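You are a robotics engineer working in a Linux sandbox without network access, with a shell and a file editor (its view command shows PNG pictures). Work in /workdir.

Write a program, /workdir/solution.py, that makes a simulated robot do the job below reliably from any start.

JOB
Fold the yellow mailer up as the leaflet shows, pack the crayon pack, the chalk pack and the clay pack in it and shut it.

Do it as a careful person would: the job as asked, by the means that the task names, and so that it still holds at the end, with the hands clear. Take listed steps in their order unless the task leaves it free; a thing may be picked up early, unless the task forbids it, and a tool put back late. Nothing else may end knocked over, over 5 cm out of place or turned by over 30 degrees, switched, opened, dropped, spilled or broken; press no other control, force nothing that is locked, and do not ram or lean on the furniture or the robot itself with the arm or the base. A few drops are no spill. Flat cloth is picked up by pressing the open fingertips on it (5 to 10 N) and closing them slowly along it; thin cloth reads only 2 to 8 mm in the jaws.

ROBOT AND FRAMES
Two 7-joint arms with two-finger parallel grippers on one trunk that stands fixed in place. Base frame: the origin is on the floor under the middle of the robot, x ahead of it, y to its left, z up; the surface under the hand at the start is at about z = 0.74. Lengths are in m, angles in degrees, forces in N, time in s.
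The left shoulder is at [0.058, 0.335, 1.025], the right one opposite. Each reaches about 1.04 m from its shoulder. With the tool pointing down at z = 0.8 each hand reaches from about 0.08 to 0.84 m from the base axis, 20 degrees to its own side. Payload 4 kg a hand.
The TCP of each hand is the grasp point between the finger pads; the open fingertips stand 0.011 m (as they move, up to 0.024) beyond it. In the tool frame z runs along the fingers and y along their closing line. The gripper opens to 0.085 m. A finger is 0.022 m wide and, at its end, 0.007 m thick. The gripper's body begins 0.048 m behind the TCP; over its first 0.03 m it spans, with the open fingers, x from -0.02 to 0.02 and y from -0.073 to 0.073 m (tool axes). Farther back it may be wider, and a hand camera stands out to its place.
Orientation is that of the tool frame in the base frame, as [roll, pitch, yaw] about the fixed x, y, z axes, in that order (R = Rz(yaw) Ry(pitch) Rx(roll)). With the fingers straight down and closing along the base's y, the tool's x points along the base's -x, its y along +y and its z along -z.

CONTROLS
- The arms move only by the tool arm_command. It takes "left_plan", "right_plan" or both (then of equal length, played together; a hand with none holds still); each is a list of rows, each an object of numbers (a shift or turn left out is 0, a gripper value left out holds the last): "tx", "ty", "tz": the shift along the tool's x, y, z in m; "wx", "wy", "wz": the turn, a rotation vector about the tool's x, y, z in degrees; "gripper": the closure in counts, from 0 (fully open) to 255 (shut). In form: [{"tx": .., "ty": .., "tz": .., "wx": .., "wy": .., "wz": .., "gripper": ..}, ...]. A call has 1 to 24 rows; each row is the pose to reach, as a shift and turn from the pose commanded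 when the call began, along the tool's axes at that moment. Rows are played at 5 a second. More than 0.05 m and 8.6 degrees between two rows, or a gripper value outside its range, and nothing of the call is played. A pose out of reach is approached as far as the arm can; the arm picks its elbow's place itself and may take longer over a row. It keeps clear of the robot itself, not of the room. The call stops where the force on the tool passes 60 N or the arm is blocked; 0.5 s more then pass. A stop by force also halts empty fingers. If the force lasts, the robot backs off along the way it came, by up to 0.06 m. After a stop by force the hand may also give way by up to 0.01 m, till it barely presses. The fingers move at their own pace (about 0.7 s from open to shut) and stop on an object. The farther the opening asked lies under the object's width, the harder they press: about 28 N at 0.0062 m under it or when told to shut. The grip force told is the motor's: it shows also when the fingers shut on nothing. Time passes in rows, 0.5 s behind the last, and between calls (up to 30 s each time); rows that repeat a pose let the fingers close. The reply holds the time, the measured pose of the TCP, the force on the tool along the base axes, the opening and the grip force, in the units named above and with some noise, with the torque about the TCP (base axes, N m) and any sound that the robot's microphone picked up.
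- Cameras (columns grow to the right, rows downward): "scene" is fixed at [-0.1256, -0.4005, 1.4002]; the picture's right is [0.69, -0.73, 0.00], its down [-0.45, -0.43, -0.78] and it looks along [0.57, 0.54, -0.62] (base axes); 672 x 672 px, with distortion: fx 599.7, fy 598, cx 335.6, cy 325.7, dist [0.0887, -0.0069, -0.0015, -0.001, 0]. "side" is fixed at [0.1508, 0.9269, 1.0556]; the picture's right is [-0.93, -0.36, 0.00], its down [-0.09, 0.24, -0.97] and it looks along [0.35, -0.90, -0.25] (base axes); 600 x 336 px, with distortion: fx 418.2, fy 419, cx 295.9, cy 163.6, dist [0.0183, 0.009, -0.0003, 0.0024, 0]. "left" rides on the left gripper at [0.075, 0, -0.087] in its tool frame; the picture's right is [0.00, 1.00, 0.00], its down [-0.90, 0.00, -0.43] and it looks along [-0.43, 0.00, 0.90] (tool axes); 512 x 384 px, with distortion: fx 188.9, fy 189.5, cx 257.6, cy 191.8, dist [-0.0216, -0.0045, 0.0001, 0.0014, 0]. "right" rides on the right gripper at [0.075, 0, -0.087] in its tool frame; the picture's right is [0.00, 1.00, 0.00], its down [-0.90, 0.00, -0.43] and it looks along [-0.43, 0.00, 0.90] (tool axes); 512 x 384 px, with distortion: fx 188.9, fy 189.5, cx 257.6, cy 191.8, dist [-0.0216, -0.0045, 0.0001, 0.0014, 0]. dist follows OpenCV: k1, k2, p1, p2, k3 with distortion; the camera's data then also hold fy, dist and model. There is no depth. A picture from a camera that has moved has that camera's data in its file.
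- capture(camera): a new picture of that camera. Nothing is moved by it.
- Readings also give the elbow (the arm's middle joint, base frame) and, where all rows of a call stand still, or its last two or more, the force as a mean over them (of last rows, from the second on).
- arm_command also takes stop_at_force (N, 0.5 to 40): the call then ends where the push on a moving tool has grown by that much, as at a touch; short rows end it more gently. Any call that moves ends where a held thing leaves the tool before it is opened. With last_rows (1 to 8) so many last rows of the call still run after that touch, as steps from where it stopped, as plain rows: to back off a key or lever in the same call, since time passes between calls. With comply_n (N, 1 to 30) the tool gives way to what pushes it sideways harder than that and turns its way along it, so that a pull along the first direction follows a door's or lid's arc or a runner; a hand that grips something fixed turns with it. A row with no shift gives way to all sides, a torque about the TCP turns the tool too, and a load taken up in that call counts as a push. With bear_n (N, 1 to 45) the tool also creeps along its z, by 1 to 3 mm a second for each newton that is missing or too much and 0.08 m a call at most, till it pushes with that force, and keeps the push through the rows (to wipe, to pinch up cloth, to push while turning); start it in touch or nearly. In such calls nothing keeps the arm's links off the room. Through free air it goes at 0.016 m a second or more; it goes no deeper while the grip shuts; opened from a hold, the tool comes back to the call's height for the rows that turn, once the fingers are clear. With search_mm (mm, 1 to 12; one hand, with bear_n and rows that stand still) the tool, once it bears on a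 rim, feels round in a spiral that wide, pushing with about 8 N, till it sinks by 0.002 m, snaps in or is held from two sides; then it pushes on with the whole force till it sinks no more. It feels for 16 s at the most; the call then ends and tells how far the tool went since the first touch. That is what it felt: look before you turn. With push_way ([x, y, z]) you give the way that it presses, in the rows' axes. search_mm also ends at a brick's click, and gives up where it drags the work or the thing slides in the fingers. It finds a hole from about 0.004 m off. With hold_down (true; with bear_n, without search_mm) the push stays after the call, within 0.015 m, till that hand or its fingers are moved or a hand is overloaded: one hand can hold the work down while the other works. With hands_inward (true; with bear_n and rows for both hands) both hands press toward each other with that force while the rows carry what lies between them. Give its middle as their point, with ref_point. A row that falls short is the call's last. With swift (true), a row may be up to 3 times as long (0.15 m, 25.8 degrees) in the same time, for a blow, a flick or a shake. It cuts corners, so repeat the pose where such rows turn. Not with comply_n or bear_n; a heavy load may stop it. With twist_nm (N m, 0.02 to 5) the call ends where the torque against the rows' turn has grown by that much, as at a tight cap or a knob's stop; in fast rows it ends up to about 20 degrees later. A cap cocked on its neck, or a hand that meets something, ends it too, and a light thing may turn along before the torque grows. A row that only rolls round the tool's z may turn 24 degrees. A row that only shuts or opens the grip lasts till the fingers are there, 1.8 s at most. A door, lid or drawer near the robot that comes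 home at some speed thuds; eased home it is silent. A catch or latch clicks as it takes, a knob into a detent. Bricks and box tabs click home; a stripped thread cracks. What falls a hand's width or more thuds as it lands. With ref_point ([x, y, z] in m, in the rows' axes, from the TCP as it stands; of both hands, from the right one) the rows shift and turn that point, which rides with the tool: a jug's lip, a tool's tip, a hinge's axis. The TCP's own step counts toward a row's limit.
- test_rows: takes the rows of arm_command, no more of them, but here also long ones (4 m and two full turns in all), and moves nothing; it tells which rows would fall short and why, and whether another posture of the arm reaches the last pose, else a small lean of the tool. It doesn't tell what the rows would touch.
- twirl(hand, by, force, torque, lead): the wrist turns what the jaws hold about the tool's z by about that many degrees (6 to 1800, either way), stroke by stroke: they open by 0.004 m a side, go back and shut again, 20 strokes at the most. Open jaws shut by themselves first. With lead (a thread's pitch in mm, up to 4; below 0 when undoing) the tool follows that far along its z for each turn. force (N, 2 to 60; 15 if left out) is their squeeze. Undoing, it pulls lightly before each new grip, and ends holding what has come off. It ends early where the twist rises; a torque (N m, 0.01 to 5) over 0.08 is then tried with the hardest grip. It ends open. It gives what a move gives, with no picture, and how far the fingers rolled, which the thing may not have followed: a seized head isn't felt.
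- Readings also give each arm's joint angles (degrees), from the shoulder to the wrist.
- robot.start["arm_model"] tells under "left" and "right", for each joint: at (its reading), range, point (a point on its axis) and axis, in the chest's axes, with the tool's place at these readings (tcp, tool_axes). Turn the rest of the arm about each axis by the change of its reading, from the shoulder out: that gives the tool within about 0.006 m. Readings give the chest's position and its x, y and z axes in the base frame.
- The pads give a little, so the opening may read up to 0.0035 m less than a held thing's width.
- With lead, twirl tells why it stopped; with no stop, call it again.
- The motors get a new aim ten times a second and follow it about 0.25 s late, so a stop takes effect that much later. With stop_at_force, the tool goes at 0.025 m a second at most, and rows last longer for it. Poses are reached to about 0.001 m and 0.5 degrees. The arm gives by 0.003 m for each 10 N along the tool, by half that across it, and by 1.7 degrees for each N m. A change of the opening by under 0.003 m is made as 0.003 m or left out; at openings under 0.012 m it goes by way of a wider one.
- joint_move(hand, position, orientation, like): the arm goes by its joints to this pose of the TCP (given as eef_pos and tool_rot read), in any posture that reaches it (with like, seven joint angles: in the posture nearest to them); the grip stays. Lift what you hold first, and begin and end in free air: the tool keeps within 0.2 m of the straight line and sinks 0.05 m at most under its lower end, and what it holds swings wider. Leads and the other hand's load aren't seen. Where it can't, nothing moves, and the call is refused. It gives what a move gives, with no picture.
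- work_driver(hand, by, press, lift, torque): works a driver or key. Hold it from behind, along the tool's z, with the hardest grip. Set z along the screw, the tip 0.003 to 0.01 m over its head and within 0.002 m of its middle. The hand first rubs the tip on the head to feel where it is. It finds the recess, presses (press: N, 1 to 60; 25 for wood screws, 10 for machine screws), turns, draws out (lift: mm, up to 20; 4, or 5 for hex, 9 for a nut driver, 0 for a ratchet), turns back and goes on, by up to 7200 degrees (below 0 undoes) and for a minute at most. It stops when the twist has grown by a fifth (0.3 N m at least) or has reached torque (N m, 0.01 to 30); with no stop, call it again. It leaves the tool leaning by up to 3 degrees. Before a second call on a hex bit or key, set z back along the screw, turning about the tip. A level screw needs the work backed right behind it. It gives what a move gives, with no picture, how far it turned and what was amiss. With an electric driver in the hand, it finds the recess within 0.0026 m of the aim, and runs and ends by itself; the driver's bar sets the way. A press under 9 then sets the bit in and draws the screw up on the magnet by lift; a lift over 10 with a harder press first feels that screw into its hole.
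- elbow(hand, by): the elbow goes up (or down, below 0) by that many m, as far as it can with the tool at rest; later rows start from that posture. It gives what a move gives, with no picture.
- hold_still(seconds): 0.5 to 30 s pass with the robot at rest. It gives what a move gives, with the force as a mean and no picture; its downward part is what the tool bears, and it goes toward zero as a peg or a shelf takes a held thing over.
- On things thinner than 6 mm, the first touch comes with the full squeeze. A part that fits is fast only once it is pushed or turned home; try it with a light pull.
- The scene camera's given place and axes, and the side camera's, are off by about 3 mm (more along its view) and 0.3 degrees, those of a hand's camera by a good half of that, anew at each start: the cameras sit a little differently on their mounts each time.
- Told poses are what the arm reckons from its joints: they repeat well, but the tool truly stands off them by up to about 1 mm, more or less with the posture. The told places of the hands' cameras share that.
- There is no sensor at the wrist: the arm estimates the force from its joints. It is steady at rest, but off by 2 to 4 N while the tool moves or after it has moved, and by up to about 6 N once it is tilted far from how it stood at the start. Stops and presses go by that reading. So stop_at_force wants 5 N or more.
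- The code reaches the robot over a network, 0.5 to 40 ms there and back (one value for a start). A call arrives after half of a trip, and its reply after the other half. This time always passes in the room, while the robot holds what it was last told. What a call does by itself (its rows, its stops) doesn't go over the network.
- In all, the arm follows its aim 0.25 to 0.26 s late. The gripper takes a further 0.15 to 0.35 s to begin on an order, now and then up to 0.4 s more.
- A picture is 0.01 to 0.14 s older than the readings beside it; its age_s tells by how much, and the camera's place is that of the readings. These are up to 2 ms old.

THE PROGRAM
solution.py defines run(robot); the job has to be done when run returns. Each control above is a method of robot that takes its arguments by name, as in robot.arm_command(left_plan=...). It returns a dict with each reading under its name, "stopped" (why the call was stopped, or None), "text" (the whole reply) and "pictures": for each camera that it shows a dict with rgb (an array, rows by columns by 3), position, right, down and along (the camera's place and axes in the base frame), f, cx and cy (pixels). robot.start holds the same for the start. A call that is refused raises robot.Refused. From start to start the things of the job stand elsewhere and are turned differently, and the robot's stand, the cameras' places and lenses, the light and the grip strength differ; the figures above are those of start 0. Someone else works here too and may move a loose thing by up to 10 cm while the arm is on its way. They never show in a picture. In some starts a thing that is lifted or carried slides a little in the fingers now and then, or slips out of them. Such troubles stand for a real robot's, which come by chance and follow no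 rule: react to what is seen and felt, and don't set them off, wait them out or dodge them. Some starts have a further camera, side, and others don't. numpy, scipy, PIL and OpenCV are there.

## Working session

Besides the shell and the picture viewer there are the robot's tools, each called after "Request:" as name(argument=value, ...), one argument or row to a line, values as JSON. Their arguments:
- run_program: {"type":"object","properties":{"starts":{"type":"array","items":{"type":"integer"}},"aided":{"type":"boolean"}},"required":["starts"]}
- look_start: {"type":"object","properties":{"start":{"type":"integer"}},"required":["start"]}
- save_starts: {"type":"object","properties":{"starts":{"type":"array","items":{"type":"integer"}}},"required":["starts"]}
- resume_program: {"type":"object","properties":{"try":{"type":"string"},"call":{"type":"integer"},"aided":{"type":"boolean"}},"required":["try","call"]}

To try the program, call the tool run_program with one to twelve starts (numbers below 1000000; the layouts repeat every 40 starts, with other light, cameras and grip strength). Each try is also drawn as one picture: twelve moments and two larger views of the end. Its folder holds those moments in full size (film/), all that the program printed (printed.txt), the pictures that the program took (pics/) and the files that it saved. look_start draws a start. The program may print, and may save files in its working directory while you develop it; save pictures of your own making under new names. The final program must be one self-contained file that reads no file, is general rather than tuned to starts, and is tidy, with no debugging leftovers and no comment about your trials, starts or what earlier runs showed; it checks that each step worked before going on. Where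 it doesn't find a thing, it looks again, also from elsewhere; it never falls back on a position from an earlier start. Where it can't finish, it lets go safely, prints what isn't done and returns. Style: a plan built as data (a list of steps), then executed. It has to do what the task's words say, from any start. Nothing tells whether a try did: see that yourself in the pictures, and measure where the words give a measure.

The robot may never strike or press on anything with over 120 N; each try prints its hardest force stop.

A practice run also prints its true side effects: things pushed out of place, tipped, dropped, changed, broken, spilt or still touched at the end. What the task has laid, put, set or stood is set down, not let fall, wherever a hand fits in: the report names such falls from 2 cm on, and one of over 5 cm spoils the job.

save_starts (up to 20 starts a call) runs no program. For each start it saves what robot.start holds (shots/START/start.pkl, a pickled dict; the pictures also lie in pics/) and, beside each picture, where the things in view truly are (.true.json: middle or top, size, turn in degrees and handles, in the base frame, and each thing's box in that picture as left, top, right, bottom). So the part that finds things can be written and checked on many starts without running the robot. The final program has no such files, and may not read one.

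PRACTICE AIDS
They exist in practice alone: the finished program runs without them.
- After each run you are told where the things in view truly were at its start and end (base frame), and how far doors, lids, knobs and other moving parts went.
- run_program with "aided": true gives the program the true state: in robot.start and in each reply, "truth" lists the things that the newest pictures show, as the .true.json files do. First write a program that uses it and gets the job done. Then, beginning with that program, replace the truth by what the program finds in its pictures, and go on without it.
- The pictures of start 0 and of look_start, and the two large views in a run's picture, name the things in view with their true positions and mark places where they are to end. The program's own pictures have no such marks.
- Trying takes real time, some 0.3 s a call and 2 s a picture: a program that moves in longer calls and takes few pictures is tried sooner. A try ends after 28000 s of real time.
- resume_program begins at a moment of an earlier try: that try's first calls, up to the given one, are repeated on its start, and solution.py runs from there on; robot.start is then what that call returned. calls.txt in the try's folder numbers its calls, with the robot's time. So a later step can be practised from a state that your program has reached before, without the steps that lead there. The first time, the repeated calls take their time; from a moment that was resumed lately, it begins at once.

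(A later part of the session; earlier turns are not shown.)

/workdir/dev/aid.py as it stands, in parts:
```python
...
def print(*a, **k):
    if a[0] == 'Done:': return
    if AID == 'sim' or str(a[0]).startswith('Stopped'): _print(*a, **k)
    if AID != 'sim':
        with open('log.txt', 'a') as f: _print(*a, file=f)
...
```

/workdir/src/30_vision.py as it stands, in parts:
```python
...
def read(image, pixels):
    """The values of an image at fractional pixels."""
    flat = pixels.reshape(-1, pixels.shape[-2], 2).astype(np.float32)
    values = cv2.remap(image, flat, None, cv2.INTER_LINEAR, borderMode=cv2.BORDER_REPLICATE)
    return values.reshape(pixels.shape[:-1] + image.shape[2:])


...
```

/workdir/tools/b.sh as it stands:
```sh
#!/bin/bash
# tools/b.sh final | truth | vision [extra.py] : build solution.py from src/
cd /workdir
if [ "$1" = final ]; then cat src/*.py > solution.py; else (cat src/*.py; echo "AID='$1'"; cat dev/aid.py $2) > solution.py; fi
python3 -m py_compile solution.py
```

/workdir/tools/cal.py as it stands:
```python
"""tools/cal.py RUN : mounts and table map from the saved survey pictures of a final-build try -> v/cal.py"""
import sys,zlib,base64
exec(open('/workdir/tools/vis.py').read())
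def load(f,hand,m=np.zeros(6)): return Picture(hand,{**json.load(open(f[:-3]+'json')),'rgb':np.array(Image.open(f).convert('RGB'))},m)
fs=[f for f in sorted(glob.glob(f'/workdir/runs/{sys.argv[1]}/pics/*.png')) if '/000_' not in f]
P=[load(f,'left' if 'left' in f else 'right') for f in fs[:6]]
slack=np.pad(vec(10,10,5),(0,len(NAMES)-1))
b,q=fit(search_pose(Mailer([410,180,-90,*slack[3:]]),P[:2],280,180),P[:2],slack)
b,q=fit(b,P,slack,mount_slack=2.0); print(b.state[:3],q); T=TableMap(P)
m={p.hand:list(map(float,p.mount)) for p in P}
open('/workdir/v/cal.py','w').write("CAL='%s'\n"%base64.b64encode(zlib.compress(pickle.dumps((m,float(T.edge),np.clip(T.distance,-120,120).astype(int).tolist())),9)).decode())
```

View /workdir/v/hist2.png

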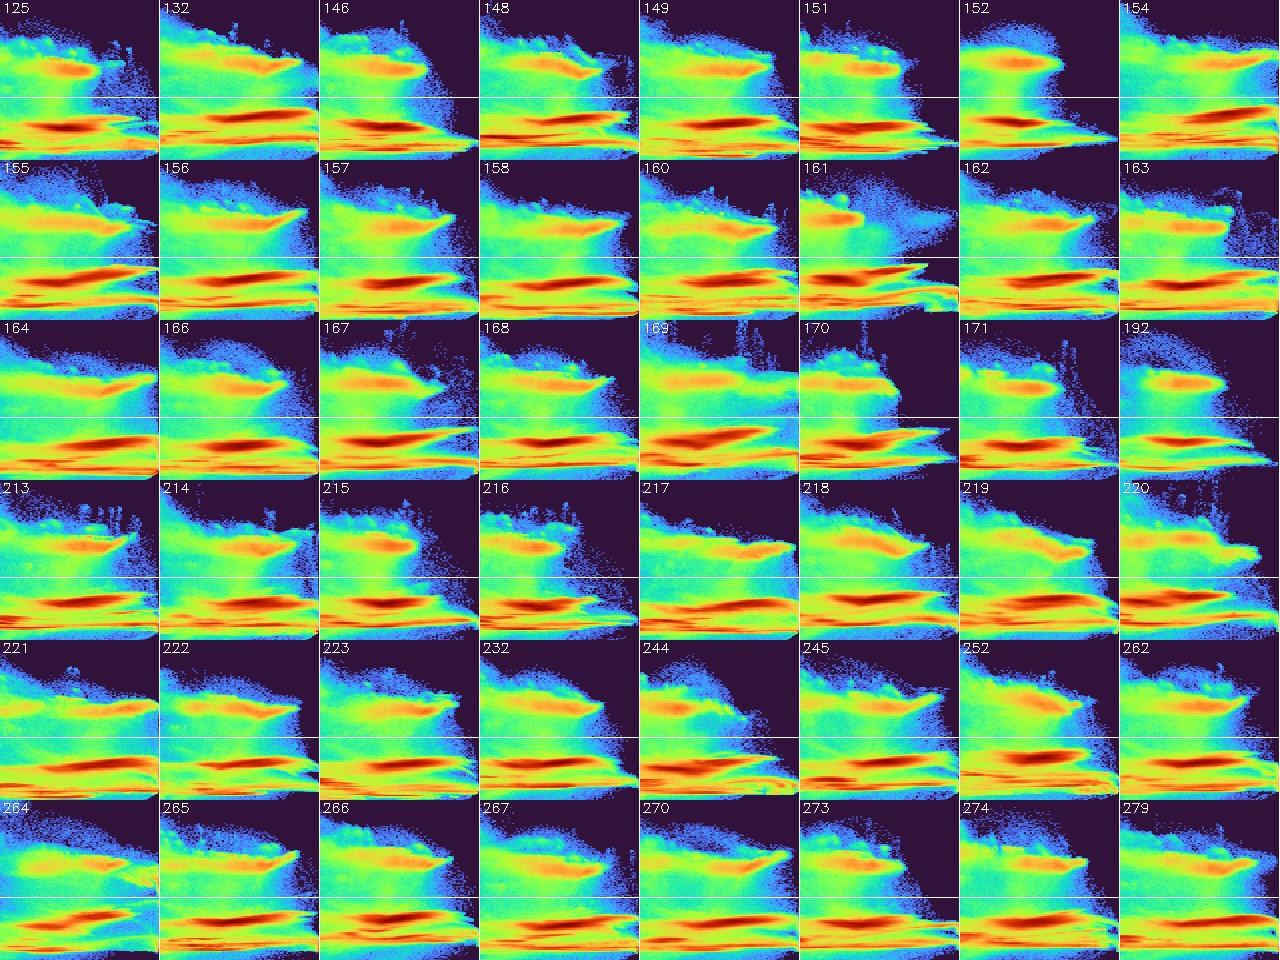

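```bash
cd /workdir; cat v/g.py; cat v/reg.py; cat tools/vis.py
```

```text
exec(open('/workdir/tools/vis.py').read())
import zlib,base64
exec(open('/workdir/v/cal.py').read()); mounts=pickle.loads(zlib.decompress(base64.b64decode(CAL)))[0]
def load(f,hand): return Picture(hand,{**json.load(open(f[:-3]+'json')),'rgb':np.array(Image.open(f).convert('RGB'))},mounts[hand])
D='/workdir/runs/091_start264/pics/'
Ls=sorted(glob.glob(D+'*_left.png')); Rs=sorted(glob.glob(D+'*_right.png'))
m=Mailer([428,199,-94]+[0]*16).changed({'front wall':76,'back wall':76,'tuck flap':21,'left inner wall':22,'right inner wall':22})
ears=[('right','front'),('right','back'),('left','front')]+[('left','back')]*5
ims=[]
N=len(Ls); seq=[{}]+[{f'{w} wall':68,f'{s} {w} ear':90} for s,w in ears]
for k,likely in enumerate(seq):
    i=N-len(seq)+k; P=[load(Ls[i],'left'),load(Rs[i],'right')]
    b=m; m,q=track(m,P,likely); print(Rs[i][-13:],m.state[:3],round(q,2),show(m.state,np.zeros(19),3))
    if k in (3,4,8): ims+= [draw(m,P[0],4)[330:950,350:1150], draw(m,P[1],4)[330:950,950:1750]]
save(ims,2); Image.open('/workdir/v/a.png').resize((1200,1395)).save('/workdir/v/a.png')
import sys
src=open('/workdir/tools/vis.py').read()
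exec(src.replace('/workdir/src/','/workdir/'+sys.argv[1]+'/'))
runs=[d[14:] for d in sorted(glob.glob('/workdir/runs/066_*')+glob.glob('/workdir/runs/068_*'))]
def one(run):
    cv2.setNumThreads(1)
    L,_=loadlog(run); out=[]
    # mounts anew from the survey pictures
    P=[pic({**e,'mount':np.zeros(6)}) for e in L[0]['pics'][:-2]]; slack=np.pad(vec(10,10,5),(0,len(NAMES)-1))
    b,q=fit(Mailer(L[0]['before']),P,slack,mount_slack=2.0); M={p.hand:p.mount for p in P}
    for e in L:
        if e['true'] is None: continue
        m,q=track(Mailer(e['before']),[pic({**p,'mount':M[p['hand']]}) for p in e['pics'][-2:]],e['likely']); out.append([q,*(m.state-e['true'])])
    return np.array(out)
from multiprocessing import Pool
R=np.vstack(Pool(4).map(one,runs)); pickle.dump(R,open(f'/workdir/v/reg_{sys.argv[1]}.pkl','wb'))
print(sys.argv[1],len(R),'q',np.percentile(R[:,0],[1,10,50]),'pose mean',R[:,1:4].mean(0),'sd',R[:,1:4].std(0),'max',np.abs(R[:,1:4]).max(0))
print(' '.join(f"{SHORT[n]}={np.nanmean(R[:,4+k]):.1f}±{np.nanstd(R[:,4+k]):.1f}" for k,n in enumerate(NAMES[1:])))
import sys,glob,pickle,time,json
from PIL import Image
exec(''.join(open(f).read() for f in sorted(glob.glob('/workdir/src/[123]*.py'))))
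np.set_printoptions(precision=2,suppress=True,linewidth=200)
def true_mailer(T):
    m=T['yellow mailer']; P=[[0,0]]; Q=[m['centre'][:2]]
    f={n:T.get('yellow mailer '+n,{}).get('now',0) for n in NAMES[1:]}
    return Mailer([m['centre'][0]*1000,m['centre'][1]*1000,m['yaw'],*f.values()])
def draw(m,p,k=2,crop=None):
    im=cv2.resize(np.asarray(p.data['rgb']),None,fx=k,fy=k,interpolation=cv2.INTER_CUBIC); e=visible_edges(m,p); d=find_edges(e,p,2) if len(e.panel) else []
    for q,o,x in zip(e.pixel,e.outer,d): cv2.circle(im,tuple(np.round(((q+.5)*k-.5)*8).astype(int)),8,(255,0,0) if not abs(x)<1.5 else (0,90,255) if o else (0,255,255),-1,shift=3)
    return im if crop is None else im[crop[0]*k:crop[1]*k]
def save(ims,cols,name='/workdir/v/a.png'):
    ims=ims+[ims[0]*0]*(-len(ims)%cols); Image.fromarray(np.vstack([np.hstack(ims[i:i+cols]) for i in range(0,len(ims),cols)])).save(name)
SHORT={n:''.join(w[0] for w in n.split()) for n in NAMES[1:]}; SHORT.update({'lid':'lid','tuck flap':'tuck'})
def loadlog(run):
    L,table=pickle.load(open(sorted(glob.glob(f'/workdir/runs/{run}*/log.pkl'),key=len)[0],'rb')); looks=[]; pics=[]
    for e in L:
        if e['kind']=='pic': pics.append(e)
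        else: e['pics']=pics; pics=[]; looks.append(e)
    return looks,table
def pic(e): return Picture(e['hand'],{**e['data'],'rgb':cv2.imdecode(e['data']['rgb'],1)},e['mount'])
def show(s,ref=None,tol=2.5): return ' '.join(f'{SHORT[n]}={a:.0f}' for k,(n,a) in enumerate(zip(NAMES[1:],s[3:])) if np.isfinite(a) and (ref is None or not abs(a-ref[3+k])<tol))
```

```bash
cd /workdir; cat > v/h2.py <<'E'
exec(open('/workdir/tools/vis.py').read())
dirs=sorted(glob.glob('/workdir/runs/069_*')+glob.glob('/workdir/runs/075_*')+glob.glob('/workdir/runs/081_*')+glob.glob('/workdir/runs/091_*'))
caps=(260,280,295,310,330,999)
def one(d):
    cv2.setNumThreads(1)
    out=np.zeros((len(caps),2)); worst=np.zeros(len(caps))
    for f in sorted(glob.glob(d+'/pics/*_left.png')+glob.glob(d+'/pics/*_right.png'))[2::3]:
        r,g,b=np.moveaxis(cv2.GaussianBlur(np.array(Image.open(f).convert('RGB'),np.float32),(0,0),.6)+4,2,0)
        for k,c in enumerate(caps):
            y=(g-b)/np.minimum(g+b,c)
            amb=((np.abs(y-0.3)<0.045)&(r>0.95*g)).astype(np.uint8)
            n=cv2.morphologyEx(amb,cv2.MORPH_OPEN,np.ones((4,4),np.uint8)).sum()
            out[k]+=(n,1); worst[k]=max(worst[k],n)
    return np.r_[out[:,0]/out[:,1],worst]
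from multiprocessing import Pool
R=np.array(Pool(4).map(one,dirs))
for d,r in zip(dirs,R):
    if r[1:6].max()>60: print(d.split('start')[1],r.round())
print(caps,R.mean(0).round(),R.max(0).round())
E
python3 v/h2.py
```

```text
132 [ 416.   91.   91.  104.  107.  105. 5026.  467.  268.  267.  253.  215.]
154 [ 1714.   133.    60.    33.    16.    11. 34054.  1587.   541.   335.   113.    48.]
155 [ 2040.   244.   148.   147.   150.   152. 17003.  1451.  1451.  1451.  1451.  1451.]
169 [ 2786.   376.   243.   215.   206.   332. 17775.  2397.  1439.  1439.  1439.  1531.]
217 [ 43.  87.  88.  89.  95. 103. 316. 574. 571. 571. 571. 571.]
218 [104.  63.  49.  35.  32.  32. 358. 152. 152. 152. 152. 152.]
219 [  52.   22.   12.   13.   52.  128.  207.  126.   73.   80. 1078. 1245.]
220 [  79.   54.   41.   43.   57.  164.  291.  233.  233.  233.  457. 1484.]
221 [ 22.  21.  24.  24.  31.  62. 204. 188. 188. 188. 188. 358.]
264 [ 415.  542. 1046. 1816. 3046. 3393. 1034. 2711. 6798. 8019. 8420. 7414.]
266 [163. 117.  89.  79.  77.  77. 856. 414. 290. 280. 251. 251.]
(260, 280, 295, 310, 330, 999) [ 206.   52.   53.   67.   93.  108. 2042.  315.  340.  359.  386.  396.] [ 2786.   542.  1046.  1816.  3046.  3393. 34054.  2711.  6798.  8019.  8420.  7414.]
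```

```bash
cd /workdir; tools/b.sh final; awk 'length>120' solution.py; cat src/10*.py src/20*.py src/32*.py src/34*.py src/36*.py
```

```text
"""Fold the yellow mailer as its leaflet shows, pack the three art packs in it and shut it.

Lengths are in mm, angles in degrees, forces in N. Most paths are written in the mailer's own
frame: its origin is on the table under the middle of the floor, u points to the robot's right,
v toward the lid and z up. A side is +1 (right) or -1 (left).

Card springs back, so each crease is bent well past the angle at which it has to rest.
"""
from collections import namedtuple
from contextlib import suppress
from itertools import count, product

import cv2
import numpy as np
from scipy.optimize import least_squares
from scipy.spatial.transform import Rotation

TABLE = 740.0
U, V, Z = np.eye(3)
HANDS = ("left", "right")
SIDE = {1: "right", -1: "left"}


class Trouble(Exception):
    """Something didn't go as planned; the step may be tried again."""


# ---------------------------------------------------------------- geometry

def vec(*values):
    return np.array(values, float)


def sin(degrees):
    return np.sin(np.radians(degrees))


def cos(degrees):
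    return np.cos(np.radians(degrees))


def turn(axis, degrees):
    """The rotation about a unit axis."""
    return cv2.Rodrigues(np.asarray(axis, float) * np.radians(degrees))[0]


def wrap(degrees, period=360):
    return (degrees + period / 2) % period - period / 2


def unit(vectors):
    return vectors / np.maximum(np.linalg.norm(vectors, axis=-1, keepdims=True), 1e-9)


def raised(out, angle):
    """The level direction out, raised by an angle."""
    return cos(angle) * out + sin(angle) * Z


def lean(u=0, v=0, spin=0):
    """Tool axes with the fingers down and the wrist leaning toward +u and +v. Without spin the jaws
    close along u and the camera is on the robot's side."""
    return turn(V, u) @ turn(U, -v) @ turn(Z, spin) @ np.column_stack([-V, -U, -Z])


def lead(axes, way):
    """The corner of the shut fingertips that leads along a way, from their middle."""
    shares = way @ axes[:, :2]
    return axes[:, :2] @ (np.where(np.abs(shares) > 1e-3, np.sign(shares), 0) * (11, 7))


def thickness(axes, way):
    """How far the shut fingers, which widen behind their tips, stand out along a way."""
    corners = np.array([(x, s * y, z) for x in (-11, 11) for s in (-1, 1) for y, z in ((7, 0), (12, -6))])
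    return (corners @ axes.T @ way).max()


def give(axes, force):
    """How much farther the arm has to aim in order to push with a force."""
    return axes @ ((0.72, 0.72, 0.31) * (force @ axes))


def finger_length(opening):
    """How far the fingertips stand beyond the TCP."""
    return np.sqrt(57.5 ** 2 - (opening / 2 - 5.7) ** 2) - 33.2


Pose = namedtuple("Pose", "place axes opening")


class Frame:
    """A frame on the table: where its origin lies and how its u axis is turned."""

    def __init__(self, x, y, yaw):
        self.x, self.y, self.yaw = x, y, yaw
        self.origin, self.axes = vec(x, y, TABLE), turn(Z, yaw)

    def to_base(self, points):
        return self.origin + np.asarray(points, float) @ self.axes.T

    def to_local(self, points):
        return (np.asarray(points, float) - self.origin) @ self.axes

    def tip(self, point, axes, opening=0.0, width=None):
        """The pose with the middle of the fingertips at a point. width is that of a thing which keeps
        the jaws from reaching their opening."""
        back = finger_length(opening if width is None else width) * axes[:, 2]
        return Pose(self.to_base(np.asarray(point, float) - back), self.axes @ axes, opening)

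    def low(self, point, axes, opening=0.0, width=None):
        """The same, with the fingertips' lowest corner at the point's height."""
        return self.tip(np.asarray(point, float) - lead(axes, -Z)[2] * Z, axes, opening, width)


# ---------------------------------------------------------------- the mailer

HALF_CARD = 1.4
Panel = namedtuple("Panel", "parent hinge out outline")


def cut_blank():
    """The panels of the flat blank, parents first. Each folds up about the line through hinge
    that runs across out."""
    def mirrored(half):
        return half + [(-u, v) for u, v in reversed(half)]

    panels = {
        "floor": Panel(None, (0, 0), (0, 1), mirrored([(93.4, -49), (93.4, 49)])),
        "front wall": Panel("floor", (0, -49), (0, -1), mirrored([(90, -49), (90, -107.5), (11, -107.5), (5, -99)])),
        "back wall": Panel("floor", (0, 49), (0, 1), mirrored([(90, 49), (90, 108)])),
        "lid": Panel("back wall", (0, 108), (0, 1), mirrored([(82, 108), (82, 202.5)])),
        "tuck flap": Panel("lid", (0, 202.5), (0, 1),
                           mirrored([(77.5, 202.5), (77.5, 236), (75, 246), (68, 253.5), (58, 256.5)]))}
    ear = [(90, 52), (131, 52), (135.5, 56), (135.5, 90), (110, 105.5), (90, 106)]
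    wing = [(82, 111), (95, 114), (107, 122), (117, 132), (133, 151), (133, 179), (82, 197)]
    for s, side in SIDE.items():
        for name, parent, outline in (
                ("front ear", "front wall", [(u, -v) for u, v in ear]),
                ("back ear", "back wall", ear),
                ("lid wing", "lid", wing),
                ("outer wall", "floor", [(93.4, -50.5), (152.5, -50.5), (152.5, 50.5), (93.4, 50.5)]),
                ("wall top", f"{side} outer wall", [(152.5, -46.5), (159.2, -46.5), (159.2, 46.5), (152.5, 46.5)]),
                ("inner wall", f"{side} wall top", [(159.2, -46.5), (216.7, -43.3), (216.7, 43.3), (159.2, 46.5)])):
            panels[f"{side} {name}"] = Panel(parent, (s * outline[0][0], 0), (s, 0), [(s * u, v) for u, v in outline])
    return panels


PANELS = cut_blank()
NAMES = list(PANELS)
CORNER = vec(-230, -120)


def draw_blank():
    """Which panel covers each square millimetre of the flat blank; -1 where there is none."""
    drawing = np.full((390, 460), -1, np.int32)
    for k, panel in enumerate(PANELS.values()):
        cv2.fillPoly(drawing, [np.round(panel.outline - CORNER).astype(np.int32)], k)
    return drawing


def sample_outlines(spacing=4.0):
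    """Points along all panel outlines: panel number, place, outward direction, and whether the
    card is cut there rather than creased."""
    samples = []
    for k, panel in enumerate(PANELS.values()):
        outline = np.array(panel.outline, np.float32)
        sense = np.sign(cv2.contourArea(outline, True))
        for a, b in zip(outline, np.roll(outline, -1, axis=0)):
            out = sense * unit(vec(b[1] - a[1], a[0] - b[0]))
            parts = int(np.linalg.norm(b - a) / spacing)
            for point in a + (b - a) * ((np.arange(parts) + 0.5) / max(parts, 1))[:, None]:
                u, v = np.round(point + 1.6 * out - CORNER).astype(int)
                beyond = DRAWING[v, u]
                creased = beyond >= 0 and (PANELS[NAMES[beyond]].parent == NAMES[k] or panel.parent == NAMES[beyond])
                samples.append((k, (*point, 0), (*out, 0), not creased))
    return [np.array(column) for column in zip(*samples)]


DRAWING = draw_blank()
EDGE_PANEL, EDGE_POINT, EDGE_OUT, EDGE_CUT = sample_outlines()


class Mailer:
    """A state of the mailer: x, y, yaw, then the angle of each panel's crease (0 is flat)."""

    def __init__(self, state):
        self.state = np.array(state, float)
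        self.frame = Frame(*self.state[:3])
        self.fold = dict(zip(NAMES[1:], self.state[3:]))
        places = {"floor": (self.frame.axes, self.frame.to_base(HALF_CARD * Z))}
        for name, angle in self.fold.items():
            panel = PANELS[name]
            axes, origin = places[panel.parent]
            hinge, bend = vec(*panel.hinge, 0), turn((panel.out[1], -panel.out[0], 0), angle)
            places[name] = (axes @ bend, origin + axes @ (hinge - bend @ hinge))
        self.axes, self.origins = (np.array(column) for column in zip(*places.values()))

    def changed(self, folds):
        return Mailer([*self.state[:3], *{**self.fold, **folds}.values()])

    def moved(self, x, y, yaw):
        return Mailer([x, y, yaw, *self.state[3:]])

    def carry(self, panel, directions):
        """Directions in the flat blank, as their panels now carry them in the base frame."""
        return np.einsum("...ij,...j->...i", self.axes[panel], directions)

    def place(self, panel, points):
        return self.origins[panel] + self.carry(panel, points)

    def outlines(self):
        return [self.place(k, np.pad(np.array(panel.outline, float), ((0, 0), (0, 1))))
                for k, panel in enumerate(PANELS.values())]

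    def meets(self, eye, points):
        """For each panel and each line of sight, the share of the way from eye to the point at which
        the line meets that panel; infinite where it passes by."""
        start = np.einsum("kij,ki->kj", self.axes, eye - self.origins)[:, None]
        way = (points - eye) @ self.axes
        share = -start[..., 2] / np.where(np.abs(way[..., 2]) < 1e-6, 1e-6, way[..., 2])
        spot = np.clip(start[..., :2] + share[..., None] * way[..., :2] - CORNER + 0.5, 0, (459, 389)).astype(int)
        inside = DRAWING[spot[..., 1], spot[..., 0]] == np.arange(len(NAMES))[:, None]
        return np.where(inside & (share > 0), share, np.inf)


def scan_crease(mailer, pictures, name, angles):
    """The mailer with one crease at the angle that explains the pictures best: its panel covers yellow,
    and the panel's cut edges lie on dark lines."""
    cut = (EDGE_PANEL == NAMES.index(name)) & EDGE_CUT

    def merit(model):
        edge = model.place(EDGE_PANEL[cut], EDGE_POINT[cut])
        lines = sum(np.minimum(read(picture.near_line, picture.project(edge)) / 0.2, 1).sum() for picture in pictures)
        return overlap(model, pictures) + 5 * lines - 1.5 * min(abs(model.fold[name] - mailer.fold[name]), 30)

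    return max((mailer.changed({name: angle}) for angle in angles), key=merit)


def lid_by_print(mailer, pictures):
    """A lid that is nearly shut doesn't show in the outline. But only at its true angle does its print
    look the same in two pictures."""
    spots = np.array(list(product(range(-70, 71, 2), range(120, 192, 2), [-HALF_CARD])), float)

    def likeness(model):
        points = model.place(NAMES.index("lid"), spots)
        colours = [np.log(read(picture.rgb, picture.project(points))) for picture in pictures]
        return np.corrcoef([(colour - colour.mean(0)).ravel() for colour in colours])[0, 1]

    best = max((mailer.changed({"lid": angle}) for angle in range(40, 105)), key=likeness)
    return best if likeness(best) > 0.7 else mailer.changed({"lid": min(mailer.fold["lid"], 80)})


def held_fast(mailer, changed):
    """The creases that the locked sides hold fast, with their angles."""
    locked = [side for side in HANDS if mailer.fold[f"{side} outer wall"] > 80 and f"{side} outer wall" not in changed]
    parts = {"outer wall": 89.5, "wall top": 94, "inner wall": 85.5, "front ear": 89.5, "back ear": 89.5}
    walls = {"front wall": 90, "back wall": 90} if len(locked) == 2 else {}
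    return {**{f"{side} {part}": angle for side in locked for part, angle in parts.items()}, **walls}


def track(mailer, pictures, likely):
    """Follow the mailer from its last state to the one in the pictures. The creases in likely have gone
    to about the angles given there, or else have stayed."""
    fast = held_fast(mailer, likely)
    still = [*fast, "tuck flap"]
    slack = vec(10, 10, 5, *[12 if name in likely else 0 if name in still else 3 for name in NAMES[1:]])
    results = []
    for (reach, swing), folds in product(((20, 6), (140, 42)), (likely, {}) if likely else ({},)):
        model = search_pose(mailer.changed({**folds, **fast}), pictures, reach, swing)
        for name in NAMES:
            if name in likely:
                model = scan_crease(model, pictures, name, range(0, 120, 3))
        results.append(fit(model, pictures, slack))
        if results[-1][1] > 0.75:
            break
    model, quality = max(results, key=lambda result: result[1])
    return lid_by_print(model, pictures) if model.fold["lid"] > 55 else model, quality


# ---------------------------------------------------------------- the table and the packs

class TableMap:
    """Where the table is free: bare wood, or the blank lying on it. What no picture shows isn't free."""
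    STEP = 3.0
    CORNER = vec(100, -450)

    def __init__(self, pictures):
        rows, columns = np.mgrid[:290, :380]
        grid = np.stack([self.CORNER[0] + self.STEP * rows, self.CORNER[1] + self.STEP * columns, TABLE + 0 * rows], -1)
        warmth = np.zeros(rows.shape)
        for picture in pictures:
            pixels = picture.project(grid)
            red, green, blue = np.moveaxis(read(picture.rgb, pixels), -1, 0)
            seen = np.maximum((red - blue) / (red + blue), 1.7 * (green - blue) / (green + blue))
            warmth = np.maximum(warmth, seen * (read(picture.clear, pixels) > 0.99))
        wood = np.median(warmth[(warmth > 0.12) & (warmth < 0.38)])
        taken = warmth < 0.58 * wood
        _, labels, stats, _ = cv2.connectedComponentsWithStats(taken.astype(np.uint8))
        free = ~taken | (stats[labels, cv2.CC_STAT_AREA] < 350)
        _, labels, stats, _ = cv2.connectedComponentsWithStats(free.astype(np.uint8), connectivity=4)
        free = labels == 1 + stats[1:, cv2.CC_STAT_AREA].argmax()
        width = free.sum(1)
        first = int(np.argmax(width > 0.6 * width.max()))
        self.edge = self.CORNER[0] + self.STEP * first
        free[:first + 3] = True
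        inside, outside = (cv2.distanceTransform(part.astype(np.uint8), cv2.DIST_L2, 5) for part in (free, ~free))
        self.distance = self.STEP * (inside - outside)

    def gap(self, points):
        """How far points lie from the things on the table."""
        return read(self.distance, ((points[..., :2] - self.CORNER) / self.STEP)[..., ::-1])


# Each pack's colour: its strongest channel, and by what factor that passes the other two.
PACK_COLOURS = {"crayon pack": (0, 1.9), "chalk pack": (2, 1.3), "clay pack": (1, 1.25)}
PACK_LENGTH, PACK_WIDTH, PACK_HEIGHT = 78.0, 42.0, 17.0
PACK_CORNERS = np.array(list(product((-0.5, 0.5), (-0.5, 0.5), (0, 1)))) * (PACK_WIDTH, PACK_LENGTH, PACK_HEIGHT)
ALL_ROUND = np.array([(cos(angle), sin(angle)) for angle in range(0, 360, 15)]).T
Pack = namedtuple("Pack", "frame base misfit")


def in_colour(picture, name):
    channel, factor = PACK_COLOURS[name]
    others = np.delete(picture.rgb, channel, 2).max(2)
    return picture.rgb[..., channel] > np.maximum(factor * others, others + 9)


def colour_patches(picture, name):
    """The hulls of the patches in a pack's colour, largest first."""
    mask = in_colour(picture, name).astype(np.uint8)
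    contours = cv2.findContours(mask, cv2.RETR_EXTERNAL, cv2.CHAIN_APPROX_SIMPLE)[0]
    return [cv2.convexHull(contour)[:, 0].astype(float)
            for contour in sorted(contours, key=cv2.contourArea, reverse=True)[:5] if cv2.contourArea(contour) > 60]


def fit_corners(picture, hull, corners, first):
    """The numbers for which corners(numbers) fill a hull best, and by how much they still miss it."""
    extent = (hull @ ALL_ROUND).max(0) + 0.4
    result = least_squares(lambda numbers: (picture.project(corners(numbers)) @ ALL_ROUND).max(0) - extent,
                           first, loss="soft_l1")
    pixel_size = np.linalg.norm(corners(result.x).mean(0) - picture.eye) / picture.data["f"]
    return result.x, pixel_size * np.sqrt(np.mean(result.fun ** 2))


def find_packs(name, pictures, base_at):
    """A pack lying flat, its length along v, fitted to each patch of its colour; the best fit comes first.
    base_at tells how far over the table a pack would lie at a place."""
    packs = []
    for picture in pictures:
        for hull in colour_patches(picture, name):
            top = picture.on_level(hull, TABLE + PACK_HEIGHT)
            centre, sides, angle = cv2.minAreaRect(top[:, :2].astype(np.float32))
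            if 20 < min(sides) < 75 and 45 < max(sides) < 115:
                base = base_at(vec(*centre, TABLE))
                pose, misfit = fit_corners(picture, hull, lambda pose: Frame(*pose).to_base(PACK_CORNERS + base * Z),
                                           [*centre, angle + 90 * (sides[0] > sides[1])])
                packs.append(Pack(Frame(*pose), base, misfit))
    return sorted(packs, key=lambda pack: pack.misfit)


def packs_inside(box, picture):
    """Where along u each pack in the mailer lies. In the shade there, only parts of a pack show its colour;
    the rest of it is told from the card."""
    places = np.arange(-84, 85)
    spots = np.array(list(product(places, range(-34, 42), [2 * HALF_CARD + PACK_HEIGHT])))
    pixels = picture.project(box.to_base(spots))

    def area(mask):
        strips = read(mask.astype(np.float32), pixels).reshape(len(places), -1).sum(1)
        return np.convolve(strips, np.ones(int(PACK_WIDTH) + 1), "same")

    coloured = {name: area(in_colour(picture, name)) for name in PACK_COLOURS}
    rest = area(~picture.card) - sum(coloured.values())
    return {name: places[((rest + 2 * own) * (own > 0.8 * own.max())).argmax()]
            for name, own in coloured.items() if own.max() > 280}
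```

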